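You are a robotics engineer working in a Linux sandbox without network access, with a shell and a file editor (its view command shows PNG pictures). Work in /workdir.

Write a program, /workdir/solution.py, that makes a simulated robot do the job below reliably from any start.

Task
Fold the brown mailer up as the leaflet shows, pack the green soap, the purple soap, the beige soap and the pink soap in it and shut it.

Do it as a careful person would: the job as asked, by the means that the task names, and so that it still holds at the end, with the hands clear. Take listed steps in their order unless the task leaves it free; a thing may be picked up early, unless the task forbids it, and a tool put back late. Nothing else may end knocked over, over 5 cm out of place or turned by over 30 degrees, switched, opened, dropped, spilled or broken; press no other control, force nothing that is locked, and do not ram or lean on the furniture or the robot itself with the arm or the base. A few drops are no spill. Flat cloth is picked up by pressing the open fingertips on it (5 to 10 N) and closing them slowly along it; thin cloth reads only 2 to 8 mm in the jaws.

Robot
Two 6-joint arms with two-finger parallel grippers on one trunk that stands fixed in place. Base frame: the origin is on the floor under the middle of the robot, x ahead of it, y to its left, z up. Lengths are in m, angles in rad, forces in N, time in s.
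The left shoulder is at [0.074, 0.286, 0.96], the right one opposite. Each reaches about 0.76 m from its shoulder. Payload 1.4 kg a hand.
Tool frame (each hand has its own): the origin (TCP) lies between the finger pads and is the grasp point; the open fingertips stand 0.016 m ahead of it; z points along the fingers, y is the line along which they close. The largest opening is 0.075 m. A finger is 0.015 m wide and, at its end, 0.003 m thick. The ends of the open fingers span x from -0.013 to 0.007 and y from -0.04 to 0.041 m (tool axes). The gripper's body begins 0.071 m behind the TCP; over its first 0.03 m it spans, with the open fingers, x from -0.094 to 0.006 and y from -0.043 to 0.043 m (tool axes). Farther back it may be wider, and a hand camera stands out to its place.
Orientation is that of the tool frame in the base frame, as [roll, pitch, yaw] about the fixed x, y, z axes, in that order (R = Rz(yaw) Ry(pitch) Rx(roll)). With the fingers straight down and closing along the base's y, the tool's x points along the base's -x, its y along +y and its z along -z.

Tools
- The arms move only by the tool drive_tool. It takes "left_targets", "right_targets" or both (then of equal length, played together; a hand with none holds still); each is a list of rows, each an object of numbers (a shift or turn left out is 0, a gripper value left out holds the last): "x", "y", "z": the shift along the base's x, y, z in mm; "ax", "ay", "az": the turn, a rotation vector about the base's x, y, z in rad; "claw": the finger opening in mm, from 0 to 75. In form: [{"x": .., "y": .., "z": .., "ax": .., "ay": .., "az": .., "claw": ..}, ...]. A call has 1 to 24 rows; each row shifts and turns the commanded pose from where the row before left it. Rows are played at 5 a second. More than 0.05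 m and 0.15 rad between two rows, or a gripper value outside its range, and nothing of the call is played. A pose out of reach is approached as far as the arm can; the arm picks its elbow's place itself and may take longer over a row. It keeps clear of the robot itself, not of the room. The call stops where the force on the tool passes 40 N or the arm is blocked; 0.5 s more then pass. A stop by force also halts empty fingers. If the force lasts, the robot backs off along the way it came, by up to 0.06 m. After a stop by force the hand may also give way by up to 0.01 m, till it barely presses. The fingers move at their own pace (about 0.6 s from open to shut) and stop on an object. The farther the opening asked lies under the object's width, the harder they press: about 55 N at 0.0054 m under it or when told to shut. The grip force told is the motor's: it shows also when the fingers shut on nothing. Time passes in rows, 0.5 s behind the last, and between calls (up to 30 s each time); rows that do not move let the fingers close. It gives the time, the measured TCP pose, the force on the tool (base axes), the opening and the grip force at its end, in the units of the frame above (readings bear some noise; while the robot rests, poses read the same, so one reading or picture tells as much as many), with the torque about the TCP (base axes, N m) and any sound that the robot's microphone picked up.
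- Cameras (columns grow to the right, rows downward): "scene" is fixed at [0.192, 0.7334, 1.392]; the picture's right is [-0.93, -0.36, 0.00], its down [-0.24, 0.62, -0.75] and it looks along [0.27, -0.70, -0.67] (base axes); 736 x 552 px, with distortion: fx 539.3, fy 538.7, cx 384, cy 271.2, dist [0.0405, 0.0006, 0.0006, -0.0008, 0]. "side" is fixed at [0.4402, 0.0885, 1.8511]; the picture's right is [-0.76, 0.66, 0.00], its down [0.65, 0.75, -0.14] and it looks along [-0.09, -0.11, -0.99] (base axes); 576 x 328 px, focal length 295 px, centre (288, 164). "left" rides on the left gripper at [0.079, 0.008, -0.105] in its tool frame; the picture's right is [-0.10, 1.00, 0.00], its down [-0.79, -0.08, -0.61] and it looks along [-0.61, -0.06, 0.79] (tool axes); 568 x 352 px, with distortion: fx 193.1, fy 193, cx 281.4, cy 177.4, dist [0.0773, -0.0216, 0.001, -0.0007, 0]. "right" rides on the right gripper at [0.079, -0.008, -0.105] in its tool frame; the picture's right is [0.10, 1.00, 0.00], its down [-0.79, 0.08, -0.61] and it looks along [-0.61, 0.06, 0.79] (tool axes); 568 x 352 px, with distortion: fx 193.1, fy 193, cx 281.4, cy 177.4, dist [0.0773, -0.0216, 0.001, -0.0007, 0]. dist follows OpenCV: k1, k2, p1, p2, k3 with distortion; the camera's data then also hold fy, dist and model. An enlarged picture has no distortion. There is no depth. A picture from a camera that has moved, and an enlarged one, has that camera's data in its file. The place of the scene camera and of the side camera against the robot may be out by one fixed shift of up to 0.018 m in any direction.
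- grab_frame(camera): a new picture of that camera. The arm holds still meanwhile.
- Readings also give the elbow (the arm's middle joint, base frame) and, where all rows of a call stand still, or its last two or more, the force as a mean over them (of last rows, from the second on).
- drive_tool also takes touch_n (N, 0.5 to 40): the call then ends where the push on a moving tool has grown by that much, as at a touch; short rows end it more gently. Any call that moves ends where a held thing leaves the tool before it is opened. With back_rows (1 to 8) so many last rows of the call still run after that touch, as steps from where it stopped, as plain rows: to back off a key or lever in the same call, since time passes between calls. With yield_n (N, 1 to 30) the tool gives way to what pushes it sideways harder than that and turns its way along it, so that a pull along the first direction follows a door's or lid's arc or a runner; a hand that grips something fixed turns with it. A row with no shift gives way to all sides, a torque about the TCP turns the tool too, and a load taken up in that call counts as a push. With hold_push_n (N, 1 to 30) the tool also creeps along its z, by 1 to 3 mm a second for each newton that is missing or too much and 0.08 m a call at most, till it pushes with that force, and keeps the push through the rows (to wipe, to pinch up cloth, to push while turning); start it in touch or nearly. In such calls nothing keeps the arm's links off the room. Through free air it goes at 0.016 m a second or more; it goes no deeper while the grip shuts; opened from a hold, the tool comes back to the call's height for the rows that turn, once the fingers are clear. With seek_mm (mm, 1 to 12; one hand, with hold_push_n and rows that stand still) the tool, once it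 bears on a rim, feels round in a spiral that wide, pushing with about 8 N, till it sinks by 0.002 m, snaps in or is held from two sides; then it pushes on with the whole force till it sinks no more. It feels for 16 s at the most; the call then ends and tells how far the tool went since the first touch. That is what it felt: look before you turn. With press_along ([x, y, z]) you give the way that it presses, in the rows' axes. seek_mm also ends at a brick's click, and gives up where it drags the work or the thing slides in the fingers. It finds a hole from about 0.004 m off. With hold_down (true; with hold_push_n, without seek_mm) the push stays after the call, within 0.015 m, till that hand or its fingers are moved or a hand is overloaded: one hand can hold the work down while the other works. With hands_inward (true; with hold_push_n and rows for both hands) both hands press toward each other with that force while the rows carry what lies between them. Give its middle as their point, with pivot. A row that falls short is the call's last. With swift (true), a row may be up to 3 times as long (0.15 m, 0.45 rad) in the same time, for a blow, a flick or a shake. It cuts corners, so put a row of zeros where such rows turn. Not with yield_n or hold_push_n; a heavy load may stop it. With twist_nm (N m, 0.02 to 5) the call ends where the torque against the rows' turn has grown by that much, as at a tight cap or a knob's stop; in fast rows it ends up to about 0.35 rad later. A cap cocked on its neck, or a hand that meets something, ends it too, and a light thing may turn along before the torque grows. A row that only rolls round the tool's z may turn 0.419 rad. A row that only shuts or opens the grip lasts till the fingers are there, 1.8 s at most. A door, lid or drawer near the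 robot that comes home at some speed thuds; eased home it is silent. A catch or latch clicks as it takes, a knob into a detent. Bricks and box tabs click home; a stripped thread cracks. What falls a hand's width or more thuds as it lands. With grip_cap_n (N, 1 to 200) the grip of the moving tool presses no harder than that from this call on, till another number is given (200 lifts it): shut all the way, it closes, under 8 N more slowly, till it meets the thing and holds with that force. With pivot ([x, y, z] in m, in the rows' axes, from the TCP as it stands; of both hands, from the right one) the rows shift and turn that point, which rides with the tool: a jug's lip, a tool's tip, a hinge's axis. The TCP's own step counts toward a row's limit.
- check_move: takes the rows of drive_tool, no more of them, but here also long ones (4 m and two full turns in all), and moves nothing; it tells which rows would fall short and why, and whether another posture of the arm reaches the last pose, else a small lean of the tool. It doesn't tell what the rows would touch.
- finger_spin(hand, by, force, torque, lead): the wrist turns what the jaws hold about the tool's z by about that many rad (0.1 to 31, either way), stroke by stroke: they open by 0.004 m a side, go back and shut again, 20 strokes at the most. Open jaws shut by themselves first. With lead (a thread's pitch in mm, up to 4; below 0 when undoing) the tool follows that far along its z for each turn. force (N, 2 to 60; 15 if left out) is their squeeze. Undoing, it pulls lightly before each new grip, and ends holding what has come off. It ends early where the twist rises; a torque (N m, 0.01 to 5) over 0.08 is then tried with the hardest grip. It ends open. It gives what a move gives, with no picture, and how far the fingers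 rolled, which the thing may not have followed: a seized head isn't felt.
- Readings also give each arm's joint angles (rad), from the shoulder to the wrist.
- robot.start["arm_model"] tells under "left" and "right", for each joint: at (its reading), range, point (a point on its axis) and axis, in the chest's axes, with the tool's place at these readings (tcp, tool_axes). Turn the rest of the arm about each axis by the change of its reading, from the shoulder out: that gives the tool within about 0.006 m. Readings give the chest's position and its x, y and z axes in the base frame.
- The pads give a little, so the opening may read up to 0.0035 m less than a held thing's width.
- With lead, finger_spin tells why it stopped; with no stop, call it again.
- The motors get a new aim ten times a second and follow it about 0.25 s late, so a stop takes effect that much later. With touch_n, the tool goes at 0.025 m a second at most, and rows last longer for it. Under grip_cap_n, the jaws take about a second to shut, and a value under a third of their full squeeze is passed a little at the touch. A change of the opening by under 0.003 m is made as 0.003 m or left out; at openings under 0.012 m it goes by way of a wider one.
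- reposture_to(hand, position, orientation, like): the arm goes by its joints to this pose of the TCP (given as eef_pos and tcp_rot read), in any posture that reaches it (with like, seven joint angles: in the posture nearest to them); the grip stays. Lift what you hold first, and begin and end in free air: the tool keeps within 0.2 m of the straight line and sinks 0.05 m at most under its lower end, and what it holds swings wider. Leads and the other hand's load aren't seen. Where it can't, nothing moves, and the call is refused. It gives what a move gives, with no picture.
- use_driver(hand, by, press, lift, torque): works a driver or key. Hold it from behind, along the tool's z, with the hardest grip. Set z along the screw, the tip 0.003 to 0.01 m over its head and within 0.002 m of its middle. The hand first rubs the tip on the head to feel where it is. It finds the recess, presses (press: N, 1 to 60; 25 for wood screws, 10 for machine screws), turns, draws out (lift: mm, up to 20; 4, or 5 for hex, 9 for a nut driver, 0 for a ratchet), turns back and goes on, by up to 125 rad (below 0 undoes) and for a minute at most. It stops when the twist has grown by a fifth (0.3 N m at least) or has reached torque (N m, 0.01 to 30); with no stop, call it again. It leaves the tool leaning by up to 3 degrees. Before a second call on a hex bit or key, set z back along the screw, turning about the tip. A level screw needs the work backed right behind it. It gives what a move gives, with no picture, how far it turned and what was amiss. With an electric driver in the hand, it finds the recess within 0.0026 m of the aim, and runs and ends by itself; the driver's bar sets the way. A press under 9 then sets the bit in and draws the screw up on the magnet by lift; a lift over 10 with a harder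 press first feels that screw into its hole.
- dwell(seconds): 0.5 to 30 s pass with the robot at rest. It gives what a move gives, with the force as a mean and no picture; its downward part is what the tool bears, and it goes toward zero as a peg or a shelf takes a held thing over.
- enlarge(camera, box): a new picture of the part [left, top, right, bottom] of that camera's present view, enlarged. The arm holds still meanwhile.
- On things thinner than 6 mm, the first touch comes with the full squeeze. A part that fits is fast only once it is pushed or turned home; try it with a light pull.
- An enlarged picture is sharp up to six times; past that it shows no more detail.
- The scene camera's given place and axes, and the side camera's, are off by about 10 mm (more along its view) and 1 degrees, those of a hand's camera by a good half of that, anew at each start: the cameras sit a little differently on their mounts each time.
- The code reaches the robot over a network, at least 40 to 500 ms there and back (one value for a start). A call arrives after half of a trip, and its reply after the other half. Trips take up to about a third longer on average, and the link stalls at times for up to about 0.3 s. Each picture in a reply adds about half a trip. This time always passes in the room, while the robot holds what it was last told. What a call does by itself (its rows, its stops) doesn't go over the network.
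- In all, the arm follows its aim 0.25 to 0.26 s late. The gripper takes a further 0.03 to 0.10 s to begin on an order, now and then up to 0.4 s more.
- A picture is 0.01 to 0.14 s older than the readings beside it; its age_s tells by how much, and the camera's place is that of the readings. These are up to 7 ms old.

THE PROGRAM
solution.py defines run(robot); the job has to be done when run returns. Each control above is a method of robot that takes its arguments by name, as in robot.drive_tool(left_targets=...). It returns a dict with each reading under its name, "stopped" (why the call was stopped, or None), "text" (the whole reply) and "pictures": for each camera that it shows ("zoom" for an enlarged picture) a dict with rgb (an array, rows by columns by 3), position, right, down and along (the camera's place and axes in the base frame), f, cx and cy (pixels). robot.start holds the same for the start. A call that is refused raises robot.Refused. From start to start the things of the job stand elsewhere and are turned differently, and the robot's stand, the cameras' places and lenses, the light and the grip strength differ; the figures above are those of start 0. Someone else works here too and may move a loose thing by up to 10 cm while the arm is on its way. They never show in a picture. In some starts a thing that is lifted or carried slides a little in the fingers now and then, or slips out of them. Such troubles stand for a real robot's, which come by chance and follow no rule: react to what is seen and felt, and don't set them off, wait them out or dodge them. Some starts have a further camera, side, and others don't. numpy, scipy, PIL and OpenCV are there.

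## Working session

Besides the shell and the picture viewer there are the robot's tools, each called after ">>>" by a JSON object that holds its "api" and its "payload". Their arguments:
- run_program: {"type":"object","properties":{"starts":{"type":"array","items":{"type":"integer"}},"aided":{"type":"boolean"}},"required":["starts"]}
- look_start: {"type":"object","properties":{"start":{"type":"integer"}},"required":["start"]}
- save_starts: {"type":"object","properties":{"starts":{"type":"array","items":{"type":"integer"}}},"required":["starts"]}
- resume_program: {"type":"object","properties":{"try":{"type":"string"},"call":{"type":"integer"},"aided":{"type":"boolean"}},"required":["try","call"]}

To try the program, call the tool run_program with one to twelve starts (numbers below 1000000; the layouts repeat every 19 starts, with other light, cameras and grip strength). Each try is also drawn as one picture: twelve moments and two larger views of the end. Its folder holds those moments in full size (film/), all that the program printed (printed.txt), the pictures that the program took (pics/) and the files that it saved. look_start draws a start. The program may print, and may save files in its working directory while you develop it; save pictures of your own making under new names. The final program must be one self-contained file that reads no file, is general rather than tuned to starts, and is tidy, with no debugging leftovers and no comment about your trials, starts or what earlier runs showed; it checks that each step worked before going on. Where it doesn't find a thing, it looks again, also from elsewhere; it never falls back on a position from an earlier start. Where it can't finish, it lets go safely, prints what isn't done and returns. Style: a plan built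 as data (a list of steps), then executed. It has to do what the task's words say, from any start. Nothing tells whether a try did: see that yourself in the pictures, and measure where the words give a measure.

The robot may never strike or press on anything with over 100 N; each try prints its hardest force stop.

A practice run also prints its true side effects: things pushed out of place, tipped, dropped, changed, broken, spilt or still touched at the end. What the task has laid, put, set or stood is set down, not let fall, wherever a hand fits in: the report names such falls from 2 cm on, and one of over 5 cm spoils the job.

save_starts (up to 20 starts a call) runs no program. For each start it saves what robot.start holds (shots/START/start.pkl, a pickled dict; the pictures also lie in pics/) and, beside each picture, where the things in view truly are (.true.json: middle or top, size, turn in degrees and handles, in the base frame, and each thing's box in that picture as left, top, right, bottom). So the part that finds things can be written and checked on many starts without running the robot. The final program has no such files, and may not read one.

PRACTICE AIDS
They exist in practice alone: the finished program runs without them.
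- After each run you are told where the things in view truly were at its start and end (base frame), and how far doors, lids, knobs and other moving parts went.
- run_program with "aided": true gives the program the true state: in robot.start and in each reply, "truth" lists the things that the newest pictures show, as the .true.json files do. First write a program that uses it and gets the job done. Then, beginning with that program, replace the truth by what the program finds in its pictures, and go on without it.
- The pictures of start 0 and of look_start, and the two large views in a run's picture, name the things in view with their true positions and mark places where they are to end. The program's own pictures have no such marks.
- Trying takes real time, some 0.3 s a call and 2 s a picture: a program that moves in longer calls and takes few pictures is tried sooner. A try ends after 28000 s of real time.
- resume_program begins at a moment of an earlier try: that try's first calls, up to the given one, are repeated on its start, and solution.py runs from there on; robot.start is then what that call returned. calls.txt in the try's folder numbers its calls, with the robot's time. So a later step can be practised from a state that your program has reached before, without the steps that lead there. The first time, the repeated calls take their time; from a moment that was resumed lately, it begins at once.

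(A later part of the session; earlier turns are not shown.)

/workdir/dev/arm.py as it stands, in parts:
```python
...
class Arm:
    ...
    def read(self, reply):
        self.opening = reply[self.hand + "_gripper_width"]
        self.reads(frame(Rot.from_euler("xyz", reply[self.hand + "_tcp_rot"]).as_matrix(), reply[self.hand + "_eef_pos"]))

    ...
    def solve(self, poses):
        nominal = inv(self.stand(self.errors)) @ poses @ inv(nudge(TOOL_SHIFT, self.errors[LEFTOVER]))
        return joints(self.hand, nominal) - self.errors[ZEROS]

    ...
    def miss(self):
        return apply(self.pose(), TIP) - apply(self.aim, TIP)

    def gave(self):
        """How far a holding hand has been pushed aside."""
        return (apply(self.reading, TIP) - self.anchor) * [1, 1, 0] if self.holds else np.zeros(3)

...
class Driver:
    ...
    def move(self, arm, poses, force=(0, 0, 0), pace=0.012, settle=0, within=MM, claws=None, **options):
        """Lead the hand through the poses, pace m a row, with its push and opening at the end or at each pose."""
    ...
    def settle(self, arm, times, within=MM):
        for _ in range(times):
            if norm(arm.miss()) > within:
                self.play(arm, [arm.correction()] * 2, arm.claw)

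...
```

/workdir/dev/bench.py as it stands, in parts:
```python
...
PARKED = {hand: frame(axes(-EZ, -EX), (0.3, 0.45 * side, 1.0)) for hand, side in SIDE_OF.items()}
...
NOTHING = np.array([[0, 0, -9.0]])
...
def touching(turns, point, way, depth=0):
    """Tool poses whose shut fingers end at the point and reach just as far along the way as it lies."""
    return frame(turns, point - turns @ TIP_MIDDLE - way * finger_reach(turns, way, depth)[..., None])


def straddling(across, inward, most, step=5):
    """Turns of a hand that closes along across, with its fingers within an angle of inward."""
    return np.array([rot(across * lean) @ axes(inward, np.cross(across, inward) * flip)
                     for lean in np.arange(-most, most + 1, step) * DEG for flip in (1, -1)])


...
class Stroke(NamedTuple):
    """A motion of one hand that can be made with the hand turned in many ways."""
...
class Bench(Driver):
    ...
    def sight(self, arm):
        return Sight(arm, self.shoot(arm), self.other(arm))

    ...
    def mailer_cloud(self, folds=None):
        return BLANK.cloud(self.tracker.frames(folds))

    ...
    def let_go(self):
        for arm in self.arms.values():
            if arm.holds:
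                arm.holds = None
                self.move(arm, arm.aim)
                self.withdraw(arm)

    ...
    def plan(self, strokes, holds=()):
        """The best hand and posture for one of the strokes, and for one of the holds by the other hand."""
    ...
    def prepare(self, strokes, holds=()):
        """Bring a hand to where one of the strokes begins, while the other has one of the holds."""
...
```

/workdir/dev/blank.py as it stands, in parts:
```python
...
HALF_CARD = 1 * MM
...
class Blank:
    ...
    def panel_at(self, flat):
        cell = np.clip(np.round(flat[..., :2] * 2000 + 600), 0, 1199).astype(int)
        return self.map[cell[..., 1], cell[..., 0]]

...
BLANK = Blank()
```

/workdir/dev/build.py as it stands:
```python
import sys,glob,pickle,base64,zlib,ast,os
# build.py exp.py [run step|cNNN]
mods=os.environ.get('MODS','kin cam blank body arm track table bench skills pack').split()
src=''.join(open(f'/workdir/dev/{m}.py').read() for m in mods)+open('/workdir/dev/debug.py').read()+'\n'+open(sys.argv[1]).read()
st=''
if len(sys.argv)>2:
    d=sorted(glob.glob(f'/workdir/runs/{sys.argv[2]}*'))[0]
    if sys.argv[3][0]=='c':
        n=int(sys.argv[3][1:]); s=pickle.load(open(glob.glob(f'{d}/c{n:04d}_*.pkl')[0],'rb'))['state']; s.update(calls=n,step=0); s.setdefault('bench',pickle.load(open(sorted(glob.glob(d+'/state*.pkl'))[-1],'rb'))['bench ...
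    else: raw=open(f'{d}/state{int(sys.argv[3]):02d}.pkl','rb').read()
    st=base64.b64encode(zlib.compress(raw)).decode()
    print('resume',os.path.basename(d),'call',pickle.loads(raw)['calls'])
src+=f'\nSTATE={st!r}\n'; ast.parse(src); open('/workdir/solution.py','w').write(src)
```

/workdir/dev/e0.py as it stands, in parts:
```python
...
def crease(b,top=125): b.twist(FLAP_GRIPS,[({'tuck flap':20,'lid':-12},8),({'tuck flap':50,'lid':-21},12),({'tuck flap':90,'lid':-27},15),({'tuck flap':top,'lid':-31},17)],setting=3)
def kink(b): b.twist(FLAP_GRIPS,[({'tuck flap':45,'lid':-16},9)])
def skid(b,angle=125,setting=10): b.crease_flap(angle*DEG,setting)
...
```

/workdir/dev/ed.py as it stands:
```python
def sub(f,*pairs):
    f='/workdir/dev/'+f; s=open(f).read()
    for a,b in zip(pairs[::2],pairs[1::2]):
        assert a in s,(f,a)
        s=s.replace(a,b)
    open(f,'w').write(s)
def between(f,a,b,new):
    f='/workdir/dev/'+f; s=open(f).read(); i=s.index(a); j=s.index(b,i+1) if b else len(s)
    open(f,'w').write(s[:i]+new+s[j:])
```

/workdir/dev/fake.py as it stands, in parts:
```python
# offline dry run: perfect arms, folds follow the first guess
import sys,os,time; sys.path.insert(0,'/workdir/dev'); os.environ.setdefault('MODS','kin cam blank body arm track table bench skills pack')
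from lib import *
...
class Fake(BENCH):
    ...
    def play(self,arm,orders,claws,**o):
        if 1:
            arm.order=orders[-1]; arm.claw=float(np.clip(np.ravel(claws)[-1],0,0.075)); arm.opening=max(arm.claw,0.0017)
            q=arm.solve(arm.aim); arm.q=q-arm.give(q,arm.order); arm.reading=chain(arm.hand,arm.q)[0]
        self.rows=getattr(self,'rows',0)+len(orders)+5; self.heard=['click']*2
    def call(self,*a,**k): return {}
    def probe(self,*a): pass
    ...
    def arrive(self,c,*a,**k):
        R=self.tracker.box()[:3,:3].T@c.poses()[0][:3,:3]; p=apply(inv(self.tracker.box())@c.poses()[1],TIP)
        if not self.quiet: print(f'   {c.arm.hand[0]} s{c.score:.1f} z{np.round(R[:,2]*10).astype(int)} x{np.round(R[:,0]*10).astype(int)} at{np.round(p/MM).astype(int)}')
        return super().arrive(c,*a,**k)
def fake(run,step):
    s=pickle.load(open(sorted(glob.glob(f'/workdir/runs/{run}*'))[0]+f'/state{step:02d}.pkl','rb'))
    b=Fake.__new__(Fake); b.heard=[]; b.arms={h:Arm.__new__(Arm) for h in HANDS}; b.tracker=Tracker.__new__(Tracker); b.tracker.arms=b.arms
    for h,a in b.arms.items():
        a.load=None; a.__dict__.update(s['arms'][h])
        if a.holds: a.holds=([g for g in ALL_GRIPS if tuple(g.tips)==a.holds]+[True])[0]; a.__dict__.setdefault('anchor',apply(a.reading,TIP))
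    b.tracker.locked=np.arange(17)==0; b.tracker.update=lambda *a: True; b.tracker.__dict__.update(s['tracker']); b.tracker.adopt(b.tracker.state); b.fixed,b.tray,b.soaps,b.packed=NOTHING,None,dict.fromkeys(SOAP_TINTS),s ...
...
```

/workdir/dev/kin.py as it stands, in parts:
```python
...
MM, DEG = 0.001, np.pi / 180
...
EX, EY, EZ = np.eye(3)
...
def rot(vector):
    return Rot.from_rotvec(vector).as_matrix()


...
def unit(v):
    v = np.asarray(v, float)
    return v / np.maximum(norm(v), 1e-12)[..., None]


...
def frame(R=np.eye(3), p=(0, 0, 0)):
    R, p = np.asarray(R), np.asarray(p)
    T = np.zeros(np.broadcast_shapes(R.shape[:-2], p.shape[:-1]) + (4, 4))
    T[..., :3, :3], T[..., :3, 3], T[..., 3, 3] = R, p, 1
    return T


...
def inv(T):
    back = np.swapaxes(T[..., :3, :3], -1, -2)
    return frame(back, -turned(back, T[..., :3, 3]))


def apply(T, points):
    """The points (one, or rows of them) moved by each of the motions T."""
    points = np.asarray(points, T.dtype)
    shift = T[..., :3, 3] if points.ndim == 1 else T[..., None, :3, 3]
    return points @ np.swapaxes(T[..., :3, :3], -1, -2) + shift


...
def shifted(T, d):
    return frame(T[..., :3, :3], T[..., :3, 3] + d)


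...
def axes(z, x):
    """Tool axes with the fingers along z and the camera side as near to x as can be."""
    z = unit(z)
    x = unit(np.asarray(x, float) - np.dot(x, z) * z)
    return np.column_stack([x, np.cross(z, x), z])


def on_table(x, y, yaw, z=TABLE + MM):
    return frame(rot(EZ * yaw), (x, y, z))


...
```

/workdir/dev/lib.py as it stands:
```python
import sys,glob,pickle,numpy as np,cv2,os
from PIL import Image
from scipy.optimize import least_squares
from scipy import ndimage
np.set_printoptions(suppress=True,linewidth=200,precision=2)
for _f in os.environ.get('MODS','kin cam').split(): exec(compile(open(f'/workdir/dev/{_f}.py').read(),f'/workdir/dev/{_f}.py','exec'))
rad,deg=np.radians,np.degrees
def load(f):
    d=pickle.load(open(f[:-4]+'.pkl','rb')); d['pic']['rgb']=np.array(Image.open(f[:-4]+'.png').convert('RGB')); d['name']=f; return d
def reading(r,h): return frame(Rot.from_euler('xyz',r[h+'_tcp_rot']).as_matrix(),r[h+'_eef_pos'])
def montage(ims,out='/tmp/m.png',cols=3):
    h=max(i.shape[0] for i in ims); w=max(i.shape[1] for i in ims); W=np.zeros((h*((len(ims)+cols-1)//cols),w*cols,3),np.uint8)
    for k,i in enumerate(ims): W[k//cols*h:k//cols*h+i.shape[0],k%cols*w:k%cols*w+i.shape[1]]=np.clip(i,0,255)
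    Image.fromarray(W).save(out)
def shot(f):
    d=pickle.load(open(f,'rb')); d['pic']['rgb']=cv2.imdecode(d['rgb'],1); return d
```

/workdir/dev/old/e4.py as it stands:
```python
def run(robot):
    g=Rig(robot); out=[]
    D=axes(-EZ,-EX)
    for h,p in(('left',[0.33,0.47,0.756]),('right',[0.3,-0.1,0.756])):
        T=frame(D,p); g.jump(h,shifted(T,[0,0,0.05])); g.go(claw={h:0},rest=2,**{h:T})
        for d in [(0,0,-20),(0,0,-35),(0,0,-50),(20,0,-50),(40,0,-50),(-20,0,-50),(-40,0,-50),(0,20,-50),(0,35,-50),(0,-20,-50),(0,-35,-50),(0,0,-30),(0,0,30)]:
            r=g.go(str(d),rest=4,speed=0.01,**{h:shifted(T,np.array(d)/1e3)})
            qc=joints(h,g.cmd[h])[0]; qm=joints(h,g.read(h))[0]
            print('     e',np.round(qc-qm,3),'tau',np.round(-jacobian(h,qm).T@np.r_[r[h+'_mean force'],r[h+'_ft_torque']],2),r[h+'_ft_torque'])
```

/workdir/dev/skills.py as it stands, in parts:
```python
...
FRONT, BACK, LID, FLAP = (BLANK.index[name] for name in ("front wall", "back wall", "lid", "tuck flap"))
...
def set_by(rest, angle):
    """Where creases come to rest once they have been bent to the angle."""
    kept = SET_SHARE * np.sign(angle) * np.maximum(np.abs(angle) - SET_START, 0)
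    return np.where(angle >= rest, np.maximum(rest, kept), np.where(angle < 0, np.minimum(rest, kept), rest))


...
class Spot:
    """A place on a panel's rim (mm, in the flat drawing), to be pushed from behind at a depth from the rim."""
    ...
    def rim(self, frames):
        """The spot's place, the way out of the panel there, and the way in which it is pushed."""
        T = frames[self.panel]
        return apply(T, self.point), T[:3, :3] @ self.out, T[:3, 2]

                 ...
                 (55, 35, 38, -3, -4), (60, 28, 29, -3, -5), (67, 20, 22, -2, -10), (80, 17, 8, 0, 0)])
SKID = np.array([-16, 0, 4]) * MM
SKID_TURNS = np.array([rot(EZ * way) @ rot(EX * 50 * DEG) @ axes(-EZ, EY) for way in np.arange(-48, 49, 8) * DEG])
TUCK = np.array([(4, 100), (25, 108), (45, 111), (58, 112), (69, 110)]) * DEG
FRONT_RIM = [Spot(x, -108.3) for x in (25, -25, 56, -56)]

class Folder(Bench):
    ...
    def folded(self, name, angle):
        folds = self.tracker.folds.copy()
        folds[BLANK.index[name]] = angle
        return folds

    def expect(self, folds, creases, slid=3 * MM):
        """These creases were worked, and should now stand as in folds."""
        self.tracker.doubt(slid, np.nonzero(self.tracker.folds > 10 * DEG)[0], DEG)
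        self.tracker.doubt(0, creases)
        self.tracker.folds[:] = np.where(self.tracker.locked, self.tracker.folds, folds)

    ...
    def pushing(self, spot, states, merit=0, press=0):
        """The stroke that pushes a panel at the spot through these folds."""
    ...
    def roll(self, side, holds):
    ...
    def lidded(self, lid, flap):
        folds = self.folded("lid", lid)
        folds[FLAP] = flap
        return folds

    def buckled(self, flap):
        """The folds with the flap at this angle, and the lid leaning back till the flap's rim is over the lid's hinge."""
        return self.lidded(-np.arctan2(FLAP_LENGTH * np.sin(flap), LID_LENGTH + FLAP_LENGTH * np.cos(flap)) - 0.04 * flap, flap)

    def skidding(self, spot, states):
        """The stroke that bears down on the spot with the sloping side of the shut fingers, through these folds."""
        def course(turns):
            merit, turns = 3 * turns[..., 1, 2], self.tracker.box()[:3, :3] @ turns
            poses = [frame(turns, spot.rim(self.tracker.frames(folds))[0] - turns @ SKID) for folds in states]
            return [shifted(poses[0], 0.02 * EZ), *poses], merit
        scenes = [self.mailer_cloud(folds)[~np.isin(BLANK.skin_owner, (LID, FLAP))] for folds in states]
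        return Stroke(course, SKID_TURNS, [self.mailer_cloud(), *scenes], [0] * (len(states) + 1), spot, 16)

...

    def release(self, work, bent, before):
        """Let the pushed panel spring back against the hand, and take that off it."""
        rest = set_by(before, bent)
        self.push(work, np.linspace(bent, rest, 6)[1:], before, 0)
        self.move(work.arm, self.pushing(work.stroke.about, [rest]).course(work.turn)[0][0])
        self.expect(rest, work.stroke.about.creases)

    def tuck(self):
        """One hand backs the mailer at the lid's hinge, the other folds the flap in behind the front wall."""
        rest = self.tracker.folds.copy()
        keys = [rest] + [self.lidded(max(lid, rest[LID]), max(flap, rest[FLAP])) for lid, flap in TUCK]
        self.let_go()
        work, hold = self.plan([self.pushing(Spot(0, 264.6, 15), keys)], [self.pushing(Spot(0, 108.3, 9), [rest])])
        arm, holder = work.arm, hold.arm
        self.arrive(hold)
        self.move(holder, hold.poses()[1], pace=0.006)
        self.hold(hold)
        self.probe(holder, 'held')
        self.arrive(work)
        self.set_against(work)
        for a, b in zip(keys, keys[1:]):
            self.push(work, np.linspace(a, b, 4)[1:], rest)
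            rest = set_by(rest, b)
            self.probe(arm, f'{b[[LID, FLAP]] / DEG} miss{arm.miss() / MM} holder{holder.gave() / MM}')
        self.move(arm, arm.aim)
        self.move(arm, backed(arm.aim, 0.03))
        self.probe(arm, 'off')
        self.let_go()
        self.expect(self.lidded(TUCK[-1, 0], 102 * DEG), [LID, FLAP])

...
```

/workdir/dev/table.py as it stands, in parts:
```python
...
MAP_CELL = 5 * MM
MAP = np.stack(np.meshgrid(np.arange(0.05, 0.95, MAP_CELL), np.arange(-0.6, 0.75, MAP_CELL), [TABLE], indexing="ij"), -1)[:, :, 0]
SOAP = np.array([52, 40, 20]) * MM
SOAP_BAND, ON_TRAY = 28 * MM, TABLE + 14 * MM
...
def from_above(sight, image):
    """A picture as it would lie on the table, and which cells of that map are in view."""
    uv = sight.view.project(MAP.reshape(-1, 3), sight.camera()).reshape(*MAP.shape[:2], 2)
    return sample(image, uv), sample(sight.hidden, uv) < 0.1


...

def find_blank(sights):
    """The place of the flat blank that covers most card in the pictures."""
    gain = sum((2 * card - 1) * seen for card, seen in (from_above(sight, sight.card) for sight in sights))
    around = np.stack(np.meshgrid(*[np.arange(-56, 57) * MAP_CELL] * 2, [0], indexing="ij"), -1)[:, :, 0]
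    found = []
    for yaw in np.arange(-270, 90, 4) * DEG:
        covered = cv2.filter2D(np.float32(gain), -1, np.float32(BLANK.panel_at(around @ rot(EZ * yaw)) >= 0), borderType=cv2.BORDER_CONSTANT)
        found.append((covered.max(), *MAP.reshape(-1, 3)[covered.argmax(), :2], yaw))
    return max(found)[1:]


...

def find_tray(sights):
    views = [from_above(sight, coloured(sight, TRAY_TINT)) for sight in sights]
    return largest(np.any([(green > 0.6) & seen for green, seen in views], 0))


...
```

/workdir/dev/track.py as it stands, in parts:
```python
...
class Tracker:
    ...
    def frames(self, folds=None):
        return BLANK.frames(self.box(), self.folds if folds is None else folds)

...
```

```bash
cd /workdir; python3 - <<'E'
import sys; sys.path.insert(0,'/workdir/dev')
from ed import *
between('skills.py','SKID = np.array','FRONT_RIM =','''SKID, SKID_WAY = np.array([-5, 0, 16]) * MM, unit([-0.92, 0, -1])
SKID_TURNS = np.array([rot(EZ * way) @ rot(EX * 47 * DEG) @ axes(-EZ, EY) for way in np.arange(-48, 49, 8) * DEG])
TUCK = np.array([(50, 90), (52, 112), (60, 112), (70, 109)]) * DEG
SHUT = np.array([(-64, 52, 44), (-67, 36, 50), (-67, 17, 50)]) * MM
''')
between('skills.py','    def buckled','    def release','''    def skidding(self, spot, states, beyond):
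        """The stroke that bears down on the spot with the sloping side of the shut fingers, which reach beyond it."""
        def course(turns):
            merit, turns = 3 * turns[..., 1, 2], self.tracker.box()[:3, :3] @ turns
            poses = [frame(turns, spot.rim(self.tracker.frames(folds))[0] - turns @ (SKID + beyond * SKID_WAY)) for folds in states]
            above = self.mailer_cloud()[:, 2].max() - spot.rim(self.tracker.frames(states[0]))[0][2] + 0.015
            return [shifted(poses[0], above * EZ), *poses], merit
        scenes = [self.mailer_cloud(folds)[~BLANK.carries[LID, BLANK.skin_owner]] for folds in states]
        return Stroke(course, SKID_TURNS, [self.mailer_cloud(), *scenes], [0] * (len(states) + 1), spot, 12)

    def skid(self, name, spot, angle, beyond, presses, setting):
        """Fold the named crease by bearing down on the spot, so that the table takes the push."""
        before = self.tracker.folds.copy()
        keys = np.linspace(before, self.folded(name, angle), len(presses))
        work = self.prepare([self.skidding(spot, keys, beyond)])
        arm, poses = work.arm, work.poses()
        self.move(arm, shifted(poses[1], 3 * MM * EZ), pace=0.008, settle=2, within=1.5 * MM)
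        for pose, press in zip(poses[1:], presses):
            self.move(arm, pose, -press * EZ, pace=0.008)
            self.probe(arm, f'skid miss{arm.miss() / MM}')
        self.settle(arm, 2, 2 * MM)
        self.call("dwell", seconds=setting)
        self.probe(arm, f'set miss{arm.miss() / MM}')
        rest = set_by(before, keys[-1])
        self.move(arm, self.skidding(spot, np.linspace(rest, keys[-1], 3), beyond).course(work.turn)[0][-2::-1])
        self.expect(rest, [LID, FLAP], 5 * MM)

    def crease_flap(self, angle=105 * DEG, setting=5):
        self.skid("tuck flap", Spot(0, 264.6), angle, 0.016, (3, 5, 4, 3), setting)

    def lower_lid(self):
        self.skid("lid", Spot(0, 217.6), 80 * DEG, 0.03, (12, 10, 5, 3, 3), 15)

''')
between('skills.py','    def tuck(self)',None,'''    def tucking(self, rest):
        """The stroke in which the lower of the parted fingers pushes the flap in, and the upper one takes the lid down."""
        inward, across = unit([0, 1, -1]), unit([0, 1, 1])
        keys = [rest] + [self.lidded(max(lid, rest[LID]), max(flap, rest[FLAP])) for lid, flap in TUCK]
        tips = [apply(BLANK.frames(np.eye(4), folds)[FLAP], (0, 0.249, -HALF_CARD)) for folds in keys]
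        tips = [tips[0] - 0.02 * inward, *tips, *(SHUT[:, :2] @ [EY, EZ])]
        openings = [0.035] * (len(keys) + 1) + list(SHUT[:, 2])

        def course(turns):
            poses = [self.tracker.box() @ touching(turns, tip + across * opening / 2, inward) for tip, opening in zip(tips, openings)]
            return poses, 2 * turns[..., 2] @ inward
        return Stroke(course, straddling(across, inward, 35), [self.mailer_cloud()] + [NOTHING] * (len(tips) - 1), openings)

    def tuck(self):
        """One hand backs the mailer at the lid's hinge, the other puts the flap in behind the front wall and shuts the lid."""
        rest = self.tracker.folds.copy()
        self.let_go()
        work, hold = self.plan([self.tucking(rest)], [self.pushing(Spot(0, 108.3, 10), [rest])])
        arm, holder = work.arm, hold.arm
        self.arrive(hold)
        self.move(holder, hold.poses()[1], pace=0.006, settle=1)
        self.hold(hold)
        self.probe(holder, 'held')
        self.arrive(work)
        box = self.tracker.box()[:3, :3]
        pushes = np.array([(0, 0, 0), (0, 1.5, -1), (0, 3, -1), (0, 3, -2), (0, 3, -2.5), (0, 0, -3), (0, 0, -4), (0, 0, -10)]) @ box.T
        for pose, push, opening in zip(work.poses()[1:], pushes, work.stroke.openings[1:]):
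            self.move(arm, shifted(pose, holder.gave()), push, pace=0.008, claws=opening)
            arm.aim = shifted(pose, holder.gave())
            self.settle(arm, 2 * (push[2] > -5), 2 * MM)
            self.probe(arm, f'miss{arm.miss() / MM} holder{holder.gave() / MM}')
        self.call("dwell", seconds=10)
        self.move(arm, [arm.aim, shifted(arm.aim, 0.06 * EZ)])
        self.probe(arm, 'off')
        self.let_go()
        self.expect(self.lidded(88 * DEG, 90 * DEG), [LID, FLAP])
''')
between('e0.py','def skid',None,'''def skid(b): b.crease_flap()
def lowerlid(b): b.lower_lid()
def tuck(b): b.tuck()
''')
sub('e0.py',"{'tuck flap':45,'lid':-16},9","{'tuck flap':50},8")
E
cat > /tmp/f.py <<'E'
exec(open('/workdir/dev/fake.py').read())
import copy
b=fake('063',14); b.quiet=False; b.sight=lambda a:None
def tr(n,f,*a):
    print(n,end=' '); t=time.time()
    try: f(b,*a); b.let_go()
    except Trouble as e: print('  TROUBLE',e)
s=b.tracker.state.copy()
for yaw in (-85,-60,-40,-20,0):
    b.tracker.state[:]=s; b.tracker.place[:]=0.42,0.08,yaw*DEG; print('YAW',yaw)
    for a in b.arms.values(): a.aim=PARKED[a.hand]; b.play(a,[a.solve(a.aim)],0.02)
    tr('kink',kink); b.tracker.folds[FLAP]=22*DEG
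    tr('skid',skid); b.tracker.folds[FLAP]=62*DEG
    tr('lower',lowerlid); b.tracker.folds[LID]=45*DEG
    tr('tuck',tuck)
E
python3 /tmp/f.py
```

```text
YAW -85
kink    l s3.0 z[ 5  0 -8] x[-8  0 -5] at[  0  58 182]
skid    l s4.0 z[-4  6 -7] x[-4  6  7] at[-10  55 209]
lower    r s2.0 z[ 3  7 -7] x[3 6 7] at[ 14  87 165]
tuck    l s4.0 z[ 4 -2 -9] x[ 8 -3  4] at[ 0 61 42]
   r s4.0 z[-3  7 -7] x[10  2 -2] at[  0 -40 135]
YAW -60
kink    l s3.1 z[  3   0 -10] x[-10   0  -3] at[-40  58 182]
skid    l s4.3 z[-1  7 -7] x[-1  7  7] at[ -3  58 209]
lower    l s3.6 z[-1  7 -7] x[-1  7  7] at[ -5  89 165]
tuck    l s4.1 z[ 4 -4 -8] x[-8  3 -5] at[ 0 60 42]
   r s4.0 z[ 0  7 -7] x[10  0  0] at[  0 -39 134]
YAW -40
kink    l s3.1 z[  2   0 -10] x[-10   0  -2] at[-40  58 182]
skid    l s4.3 z[ 1  7 -7] x[1 7 7] at[  3  58 209]
lower    l s3.9 z[ 0  7 -7] x[0 7 7] at[  0  90 165]
tuck    l s4.1 z[  1  -2 -10] x[-10   0  -1] at[ 0 59 42]
   r s4.0 z[ 0  7 -7] x[10  0  0] at[  0 -39 134]
YAW -20
kink    l s3.1 z[  3   0 -10] x[-10   0  -3] at[-40  58 182]
skid    l s4.1 z[ 3  7 -7] x[3 6 7] at[  8  56 209]
lower    l s3.5 z[ 2  7 -7] x[2 7 7] at[  9  88 165]
tuck    l s4.1 z[  0  -2 -10] x[-10   0   0] at[ 0 59 42]
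   r s4.0 z[-1  7 -7] x[-10  -1   1] at[  0 -39 134]
YAW 0
kink    l s2.9 z[ 5  0 -8] x[-8  0 -5] at[ 40  58 182]
skid    l s3.7 z[ 5  6 -7] x[4 5 7] at[ 12  53 209]
lower   TROUBLE no hand gets there
tuck    l s4.1 z[-3 -7 -7] x[-5  7 -5] at[ 0 61 42]
   r s4.1 z[ 0  7 -7] x[-10   0   0] at[  1 -39 134]
```

```bash
cd /workdir; (cat dev/e0.py; echo "STEPS=[0]*17+[(lowerlid,),(tuck,)]") > /tmp/e.py; python3 dev/build.py /tmp/e.py 064 17
```

```text
resume 064_start11 call 833
```

>>> {"api": "resume_program", "payload": {"try": "064_start11", "call": 833, "aided": true}}

```text
start 11: the program ran to its end; ended at 1480 s after 73 calls; force stops 0; side effects: none; picture: runs/066_start11/film.png
truly, at the start (base frame, m): brown mailer middle [0.373, 0.154, 0.741], turned -109.0 degrees; green soap middle [0.428, -0.239, 0.754], turned 149.0 degrees; brown mailer inside top [0.377, 0.152, 0.742], turned -109.0 degrees; purple soap middle [0.358, -0.204, 0.754], turned 152.0 degrees; beige soap middle [0.396, -0.303, 0.754], turned 155.0 degrees; pink soap middle [0.326, -0.269, 0.754], turned 158.0 degrees; green soap tray middle [0.377, -0.254, 0.745], turned 154.0 degrees; brown mailer right front ear middle [0.261, 0.077, 0.741], turned to -0.0 degrees (shut 90.0, open 0.0); brown mailer right wall top middle [0.327, 0.019, 0.741], turned to 0.0 degrees (shut 90.0, open 0.0); brown mailer right inner wall middle [0.318, -0.008, 0.741], turned to 0.0 degrees (shut 90.0, open 0.0); brown mailer right outer wall middle [0.337, 0.046, 0.741], turned to -0.0 degrees (shut 90.0, open 0.0); brown mailer right back ear middle [0.415, 0.024, 0.741], turned to 0.0 degrees (shut 90.0, open 0.0); brown mailer front wall middle [0.295, 0.18, 0.741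], turned to 0.0 degrees (shut 90.0, open 0.0); brown mailer back wall middle [0.451, 0.127, 0.741], turned to -0.0 degrees (shut 90.0, open 0.0); brown mailer right lid wing middle [0.498, 0.009, 0.741], turned to 0.0 degrees (shut 90.0, open 0.0); brown mailer left front ear middle [0.332, 0.283, 0.741], turned to -0.0 degrees (shut 90.0, open 0.0)
truly, at the end (base frame, m): brown mailer middle [0.424, 0.101, 0.741], turned -28.0 degrees; green soap middle [0.408, 0.143, 0.752], turned 155.0 degrees; brown mailer inside top [0.426, 0.105, 0.742], turned -28.0 degrees; purple soap middle [0.468, 0.113, 0.752], turned 153.0 degrees; beige soap middle [0.39, 0.1, 0.752], turned 154.0 degrees; pink soap middle [0.449, 0.076, 0.752], turned 153.0 degrees; brown mailer left wall top middle [0.35, 0.14, 0.794], turned to 83.6 degrees (shut 90.0, open 0.0); brown mailer front wall middle [0.398, 0.051, 0.767], turned to 89.5 degrees (shut 90.0, open 0.0); brown mailer tuck flap middle [0.399, 0.053, 0.766], turned to 88.0 degrees (shut 90.0, open 0.0); brown mailer left lid wing middle [0.356, 0.137, 0.772], turned to 91.1 degrees (shut 90.0, open 0.0); brown mailer left inner wall middle [0.352, 0.139, 0.769], turned to 95.9 degrees (shut 90.0, open 0.0); brown mailer left outer wall middle [0.347, 0.142, 0.768], turned to 89.5 degrees (shut 90.0, open 0.0); brown mailer back wall middle [0.45, 0.151, 0.768], turned to 90.8 degrees (shut 90.0, open 0.0); brown mailer right wall top middle [0.499, 0.062, 0.794], turned to 83.1 degrees (shut 90.0, open 0.0); brown mailer lid middle [0.425, 0.102, 0.792], turned to 91.5 degrees (shut 90.0, open 0.0); brown mailer right lid wing middle [0.493, 0.065, 0.772], turned to 90.0 degrees (shut 90.0, open 0.0)
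truly, parts that move: brown mailer right front ear turns from 90 (shut) to 0 (open) degrees: -0 at the start, -0 to 89.5 on the way, 89.5 at the end; brown mailer right wall top turns from 90 (shut) to 0 (open) degrees: 0 at the start, 0 to 83.1 on the way, 83.1 at the end; brown mailer right inner wall turns from 90 (shut) to 0 (open) degrees: 0 at the start, 0 to 96.1 on the way, 96.1 at the end; brown mailer right outer wall turns from 90 (shut) to 0 (open) degrees: -0 at the start, -0 to 89.5 on the way, 89.5 at the end; brown mailer right back ear turns from 90 (shut) to 0 (open) degrees: 0 at the start, 0 to 0 on the way, 0 at the end; brown mailer front wall turns from 90 (shut) to 0 (open) degrees: 0 at the start, 0 to 89.6 on the way, 89.5 at the end; brown mailer back wall turns from 90 (shut) to 0 (open) degrees: -0 at the start, -0 to 91.5 on the way, 90.8 at the end; brown mailer right lid wing turns from 90 (shut) to 0 (open) degrees: 0 at the start, 0 to 90 on the way, 90 at the end
iss[ -8.3  -2.2 -24.7] tip[ -2.1  10.9 113.1] z[ 0.6  6.6 -7.5] w0.0 g44 F[-1.4 -1.5  1.5] lid=2(56) tf=67(68) M(426, 106, 741, -30, 0) est[420.9  81.1 -30.3]
  c848 probe skid miss[ -4.7   1.3 -12.9] tip[-0.8 -7.4 96.2] z[ 0.7  6.9 -7.2] w0.0 g44 F[-1.3 -1.6  0.6] lid=2(67) M(427, 106, 741, -30, 0) est[420.9  81.1 -30.3]
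  c850 probe skid miss[-1.2 -1.3 -8.8] tip[  3.5 -20.8  65.3] z[ 0.9  7.1 -7. ] w0.0 g44 F[-0.  -1.  -2.1] lid=2(84) tf=67(63)
  c854 probe set miss[-1.   0.1 -3.2] tip[  2.6 -19.4  70.6] z[ 1.   7.2 -6.8] w0.0 g44 F[-0.9 -0.6  1.4] lid=2(82)
  c860 survey 0.96 d28.2 lid=52(50) tf=61(63)
== 18 c860 t1416 real84 cpu2 tuck
  c860 arrive l s4.2 z[ 5 -2 -8] x[ 3 -9  4]
  c862 look l 0.87 d1.3
  c867 probe held tip[-1.2 64.3 40.3] z[ 5.4 -2.2 -8.1] w0.0 g44 F[ 1.4 -0.9  0.9]
  c867 arrive r s4.1 z[-1  7 -7] x[-10  -1   1]
  c869 look r 0.89 d3.9 M(426, 106, 741, -30, 0) est[432.9 105.6 -29.5]
  c874 probe miss[-1.7  1.  -1.8] holder[ 0.2 -0.6  0. ] tip[ -0.1 -47.8 119.4] z[-0.9  7.  -7. ] w34.4 g0 F[ 0.5 -2.2  0. ] tf=61(66) M(426, 105, 741, -30, 0) est[432.9 105.6 -29.5]
  c877 probe miss[0.5 1.4 0.8] holder[ 0.6 -0.7  0. ] tip[  1.5 -37.1 109.8] z[-0.9  7.1 -7. ] w34.7 g0 F[-0.3  1.6  0.7] tf=61(94) M(427, 105, 741, -29, 0) est[432.9 105.6 -29.5]
  c879 probe miss[ 1.  -0.5  1. ] holder[ 1.5 -0.7  0. ] tip[  3.6 -27.9 103.4] z[-0.8  7.1 -7. ] w34.7 g0 F[-0.8  5.1 -4.5] tf=61(113) M(428, 104, 741, -29, 0) est[432.9 105.6 -29.5]
  c883 probe miss[ 3.2  0.2 -0.9] holder[ 1.5 -0.7  0. ] tip[  6.  -31.1  88. ] z[-0.7  7.1 -7. ] w34.7 g0 F[-0.4 -3.4  2.9] lid=52(57) tf=61(116)
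  c886 probe miss[ 1.5 -0.5 -1.2] holder[ 1.4 -0.6  0. ] tip[  4.5 -36.3  70. ] z[-0.8  7.1 -7. ] w34.7 g1 F[-1.5  1.  -1.4] lid=52(70) tf=61(112)
  c890 probe miss[-5.1 -5.8 -7.6] holder[ 0.7 -1.8  0. ] tip[  1.2 -57.9  60.6] z[-0.9  6.9 -7.2] w43.7 g0 F[-0.1 -0.5  1.9] lid=52(77) tf=61(99) M(423, 97, 741, -28, 0) est[432.9 105.6 -29.5]
  c894 probe miss[-1.1 -2.6 -7.1] holder[ 0.4 -2.1  0. ] tip[  2.8 -54.1  47.3] z[-0.9  6.9 -7.2] w49.8 g0 F[-0.2 -0.1  1.2] lid=52(88) tf=61(91)
  c896 probe miss[-3.6 -3.1 -2. ] holder[ 0.3 -2.2  0. ] tip[  1.  -57.   33.1] z[-1.   7.  -7.1] w50.1 g3 F[ -1.5   3.1 -12. ] lid=52(92) tf=61(88) M(424, 100, 741, -28, 0) est[432.9 105.6 -29.5]
  c899 probe off tip[  5.7 -52.5  93. ] z[-0.8  7.  -7.1] w49.8 g0 F[ 0.5 -1.8  0.9] M(424, 101, 741, -28, 0) est[432.9 105.6 -29.5]
  c906 survey 0.98 d4.1 lid=92(92) tf=90(88)
== end c906 t1479 real179
```

```bash
cd /workdir; head -9 runs/066_start11/printed.txt | cut -c1-230; grep -c . runs/066_start11/calls.txt; grep -i "heard\|click" runs/066_start11/printed.txt | head
```

```text
== 17 c833 t0 real0 cpu0 lowerlid
  c833 arrive l s3.5 z[ 1  7 -7] x[1 7 7]
  c837 look l 0.92 d1.5 fw=90 bw=90(90) lid=2(1) tf=67(68) rbe=90 rfe=90 row=90(90) rwtT=84(83) riw=96(96) rwg=90(90) lbe=90 lfe=90 low=90 lwtT=84(84) liw=96(96) lwg=91(91) M(418, 80, 741, -30, 0) est[420.9  81.1 -30.3]
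  c842 probe skid miss[-0.5 -1.7 -0.6] tip[  4.1  82.7 163.8] z[ 1.   7.2 -6.9] w0.0 g44 F[  0.7   0.2 -13.3] tf=67(92)
  c844 probe skid miss[ -9.6 -17.8 -11.9] tip[  4.7  28.3 144.6] z[ 1.1  6.6 -7.4] w0.0 g44 F[-0.5  3.6 -8.8] lid=2(32) tf=67(74)
  c846 probe skid miss[ -8.3  -2.2 -24.7] tip[ -2.1  10.9 113.1] z[ 0.6  6.6 -7.5] w0.0 g44 F[-1.4 -1.5  1.5] lid=2(56) tf=67(68) M(426, 106, 741, -30, 0) est[420.9  81.1 -30.3]
  c848 probe skid miss[ -4.7   1.3 -12.9] tip[-0.8 -7.4 96.2] z[ 0.7  6.9 -7.2] w0.0 g44 F[-1.3 -1.6  0.6] lid=2(67) M(427, 106, 741, -30, 0) est[420.9  81.1 -30.3]
  c850 probe skid miss[-1.2 -1.3 -8.8] tip[  3.5 -20.8  65.3] z[ 0.9  7.1 -7. ] w0.0 g44 F[-0.  -1.  -2.1] lid=2(84) tf=67(63)
  c854 probe set miss[-1.   0.1 -3.2] tip[  2.6 -19.4  70.6] z[ 1.   7.2 -6.8] w0.0 g44 F[-0.9 -0.6  1.4] lid=2(82)
906
```

View /workdir/runs/066_start11/film.png

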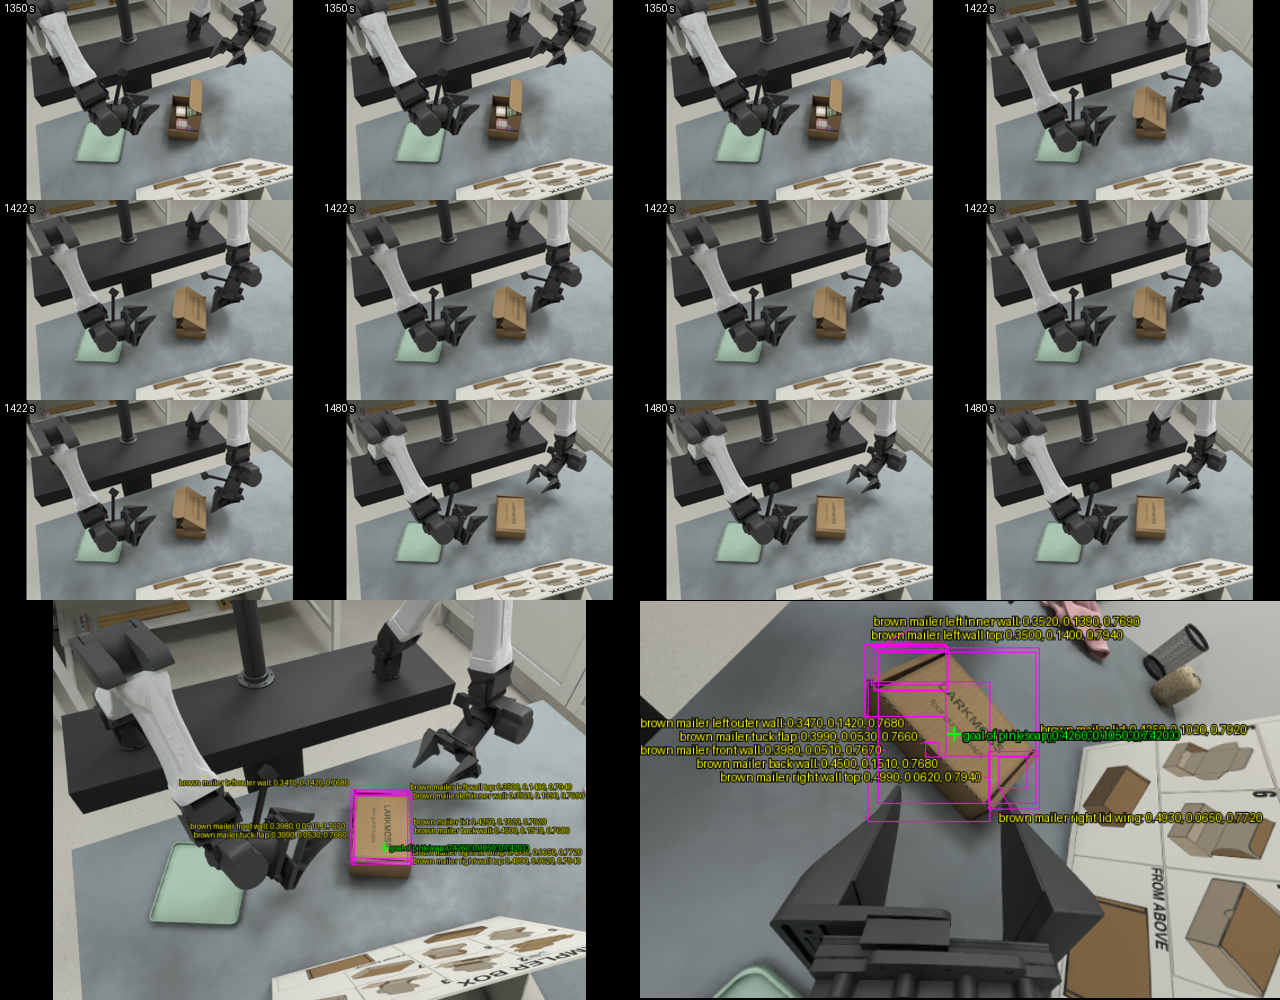

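```bash
cd /workdir; cp -r dev /tmp/dev_066; cat /tmp/s.py; cat dev/e4.py; ls runs/061_start13; cat /tmp/t.py
```

```text
import sys,os,json,copy,time; sys.path.insert(0,'/workdir/dev'); os.environ.setdefault('MODS','kin cam blank body arm track table')
from lib import *
ims=[]; np.set_printoptions(precision=1)
def sights_of(fs,arms,tr):
    out=[]
    for f in fs:
        d=shot(f)
        for h in HANDS:
            keep={k:getattr(arms[h],k) for k in ('errors','card_tint') if hasattr(arms[h],k)}; arms[h].__dict__.update(copy.deepcopy(d['state']['arms'][h])); arms[h].__dict__.update(keep)
        out.append(Sight(arms[d['hand']],View(d['pic']),arms[OTHER[d['hand']]]))
    return out,d
for s in (0,1,6,7,12,13,15):
    fs=sorted(glob.glob(f'runs/061_start{s}/c0*.pkl')); arms={h:Arm.__new__(Arm) for h in HANDS}
    sights_of(fs[5:6],arms,None); tr=Tracker(arms); t0=time.time()
    S,d=sights_of(fs[8:10],arms,tr); tr.place[:]=find_blank(S); p0=tr.place.copy(); ok=tr.update(S); sh=tr.share
    m=[x for x in d['truth'] if x['name']=='brown mailer'][0]; true=np.r_[m['centre'][:2],m['yaw']*DEG]
    B,_=sights_of(fs[6:8],arms,tr); ok2=tr.update(B)
    print(s,'blank',(p0-true)*[1e3,1e3,1/DEG],(tr.place-true)*[1e3,1e3,1/DEG],f'{sh:.2f} {tr.share:.2f}',[np.round(x.card_tint-x.arm.card_tint,2).tolist() for x in S],f'{time.time()-t0:.1f}s')
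    edge=BLANK.cloud(tr.frames())[:,0].min(); leaf=find_leaflet(B[0],edge+0.28); tray=find_tray(S+B)
    im=np.zeros((*MAP.shape[:2],3),np.float32)
    for x in (B[1],S[1],S[0],B[0]):
        a,seen=from_above(x,x.view.rgb); im[seen]=a[seen]
    W,d=sights_of(fs[10:11],arms,tr); tray2=find_tray(W)
    for mk,c in ((leaf,(255,0,0)),(tray,(0,0,255)),(tray2,(255,255,0))): im[mk&~ndimage.binary_erosion(mk)]=c
    im[int((edge-0.05)/MAP_CELL),::3]=(0,255,0); ims.append(cv2.resize(im[::-1,::-1],None,fx=1.45,fy=1.45))
    truth={x['name']:x for x in d['truth']}; o='   '; poses={}; t0=time.time()
    for n in SOAP_TINTS:
        P=poses[n]=find_soap(W[0],n,None)
        o+=f' {n[:3]} '+('None' if P is None else f"{(P[:2,3]-truth[n]['centre'][:2])/MM} {wrapped(yaw_of(P)-truth[n]['yaw']*DEG,np.pi)/DEG:.0f} q{fit_soap(W[0],n,P,0*NEARBY)[1]:.2f}")
    for k,n in ((11,'green soap'),(12,'beige soap')):
        C,_=sights_of(fs[k:k+1],arms,tr)
        if poses[n] is not None:
            P,q=fit_soap(C[0],n,poses[n],NEARBY); o+=" | None" if P is None else f" | {(P[:3,3]-truth[n]['centre'])/MM} {wrapped(yaw_of(P)-truth[n]['yaw']*DEG,np.pi)/DEG:.0f} q{q:.2f}"
    print(o,f'{time.time()-t0:.1f}s')
montage(ims,cols=4)
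BENCH=Folder
NO_SURVEY=('explore',)
def explore(b):
    b.calibrate()
    for x,z,tilt in ((0.47,0.98,28),(0.3,1.0,0)):
        for arm in b.arms.values():
            b.move(arm,frame(rot(-EY*tilt*DEG)@axes(-EZ,-EX),(x,0.2*SIDE_OF[arm.hand],z)),pace=0.03,claws=0.07)
        for arm in b.arms.values(): b.shoot(arm)
    pickle.dump(b.call('grab_frame',camera='scene')['pictures']['scene'],open('scene.pkl','wb'))
    so=[DBG.truth[n+' soap'] for n in ('green','purple','beige','pink')]
    mid=np.mean([s['centre'] for s in so],0); arm=b.arms['right']
    b.tracker.place[:]=2,2,0
    b.move(b.arms['left'],PARKED['left'],pace=0.03)
    b.watch(arm,mid,np.array([0.25,0,-0.9]),0.24); b.shoot(arm)
    for s,lean,lift in ((so[0],30,0),(so[2],42,1)):
        best=None
        for flip in (0,np.pi):
            R=rot(EZ*(s['yaw']*DEG+flip)); turn=R@rot(EX*lean*DEG)@axes(-EZ,-EY); P=frame(turn,np.array(s['centre'])-0.004*EZ-turn@TIP)
            q=arm.solve(P); 
            if best is None or leeway(q)>best[0]: best=(leeway(q),P)
        P=best[1]; print('leeway',best[0])
        if best[0]<0.05: continue
        b.travel(arm,shifted(P,0.1*EZ),0.066); b.move(arm,shifted(P,0.055*EZ),settle=1); b.shoot(arm); b.move(arm,shifted(P,0.1*EZ))
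STEPS=[(explore,)]
c0004_left.pkl
c0006_left.pkl
c0008_left.pkl
c0012_right.pkl
c0014_right.pkl
c0016_right.pkl
c0019_left.pkl
c0020_right.pkl
c0023_left.pkl
c0024_right.pkl
c0028_right.pkl
c0032_right.pkl
c0037_right.pkl
calls.txt
film
film.png
pics
printed.txt
scene.pkl
solution.py
state00.pkl
state01.pkl
exec(open('/workdir/dev/fake.py').read())
b=fake('055',6); b.quiet=True
def truth(s):
    t={}
    for f in glob.glob(f'/workdir/shots/{s}/**/*.true.json',recursive=True):
        j=json.load(open(f)); j=j if isinstance(j,list) else j.get('things',j)
        t.update({x['name']:x for x in j})
    return t
if __name__=='__main__':
  t=truth(11); print({k:(v.get('centre'),v.get('yaw')) for k,v in t.items() if 'soap' in k or 'tray' in k})
  for n in SOAP_TINTS: b.soaps[n]=frame(rot(EZ*t[n]['yaw']*DEG),t[n]['centre'])
  for yaw in (-90,-40):
    b.tracker.place[:]=0.42,0.08,yaw*DEG
    for n in ('green soap','beige soap'): why(b,b.packings(n)[:4])
```

```bash
cd /workdir; cat > /tmp/v.py <<'E'
import sys,os; sys.path.insert(0,'/workdir/dev')
from lib import *
ims=[]
for s in (0,1,6,7,12,13,15):
    fs=sorted(glob.glob(f'runs/061_start{s}/c0*.pkl'))
    for f in fs[6:8]: ims.append(cv2.resize(shot(f)['pic']['rgb'],None,fx=0.6,fy=0.6,interpolation=cv2.INTER_AREA))
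montage(ims,cols=4)
E
python3 /tmp/v.py
```

```text
(no output)
```

View /tmp/m.png

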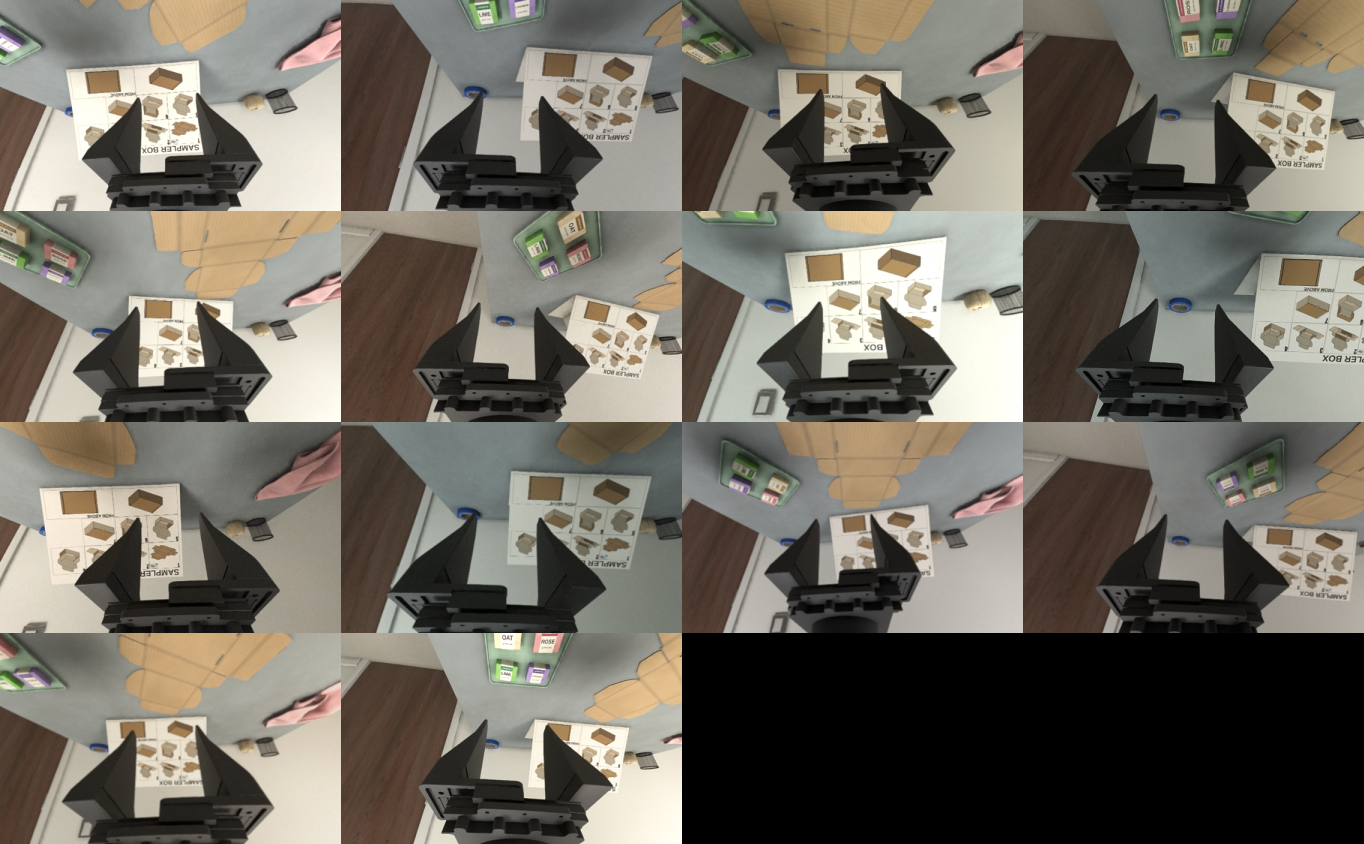

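```bash
cd /workdir; python3 - <<'E'
import sys; sys.path.insert(0,'/workdir/dev')
from ed import *
between('table.py','def find_blank','def find_tray','''def best_cover(gain, inside, yaws):
    """The place (x, y, yaw) at which a shape, told by the points inside it, covers most gain on the map."""
    around = np.stack(np.meshgrid(*[np.arange(-56, 57) * MAP_CELL] * 2, [0], indexing="ij"), -1)[:, :, 0]
    found = []
    for yaw in yaws:
        covered = cv2.filter2D(np.float32(gain), -1, np.float32(inside(around @ rot(EZ * yaw))), borderType=cv2.BORDER_CONSTANT)
        found.append((covered.max(), *MAP.reshape(-1, 3)[covered.argmax(), :2], yaw))
    return max(found)[1:]


def find_blank(sights):
    gain = sum((2 * card - 1) * seen for card, seen in (from_above(sight, sight.card) for sight in sights))
    return best_cover(gain, lambda points: BLANK.panel_at(points) >= 0, np.arange(-270, 90, 4) * DEG)


def find_leaflet(sights, edge):
    """The area that the leaflet stands on, from the straight line at which the table turns white."""
    gain = 0
    for light, seen in (from_above(sight, np.log(sight.view.rgb + 8)) for sight in sights):
        rise = (np.roll(light, -1, 0) - np.roll(light, 1, 0)).min(-1)
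        gain += np.clip(rise, 0, 0.2) * ndimage.binary_erosion(seen) * (np.abs(MAP[..., 0] - edge - 0.42) < 0.13)
    foot = best_cover(gain, lambda points: (np.abs(points[..., :2]) < (5 * MM, LEAFLET[1])).all(-1), np.arange(-36, 37, 2) * DEG)
    return (np.abs(apply(inv(on_table(*foot)), MAP)[..., :2] - (LEAFLET[0], 0)) < LEAFLET + (0, 0.01)).all(-1)


''')
sub('table.py','SOAP = np.array([52','LEAFLET = np.array([0.08, 0.15])\nSOAP = np.array([52')
E
sed -i 's/leaf=find_leaflet(B\[0\],edge+0.28)/leaf=find_leaflet(B,edge)/; s/for x in (B\[1\],S\[1\],S\[0\],B\[0\])/for x in (S[1],S[0],B[1],B[0])/' /tmp/s.py; python3 /tmp/s.py | grep blank
```

```text
Traceback (most recent call last):
  File "/tmp/s.py", line 14, in <module>
    sights_of(fs[5:6],arms,None); tr=Tracker(arms); t0=time.time()
    ~~~~~~~~~^^^^^^^^^^^^^^^^^^^
  File "/tmp/s.py", line 10, in sights_of
    out.append(Sight(arms[d['hand']],View(d['pic']),arms[OTHER[d['hand']]]))
               ~~~~~^^^^^^^^^^^^^^^^^^^^^^^^^^^^^^^^^^^^^^^^^^^^^^^^^^^^^^^
  File "/workdir/dev/track.py", line 68, in __init__
    own = np.vstack([shape(arm.opening).skin, apply(arm.load.held @ frame(rot(-EZ * arm.load.turn)), SOAP_SKIN) if arm.load else NOTHING])
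                                                                                                                   ^^^^^^^^
AttributeError: 'Arm' object has no attribute 'load'
```

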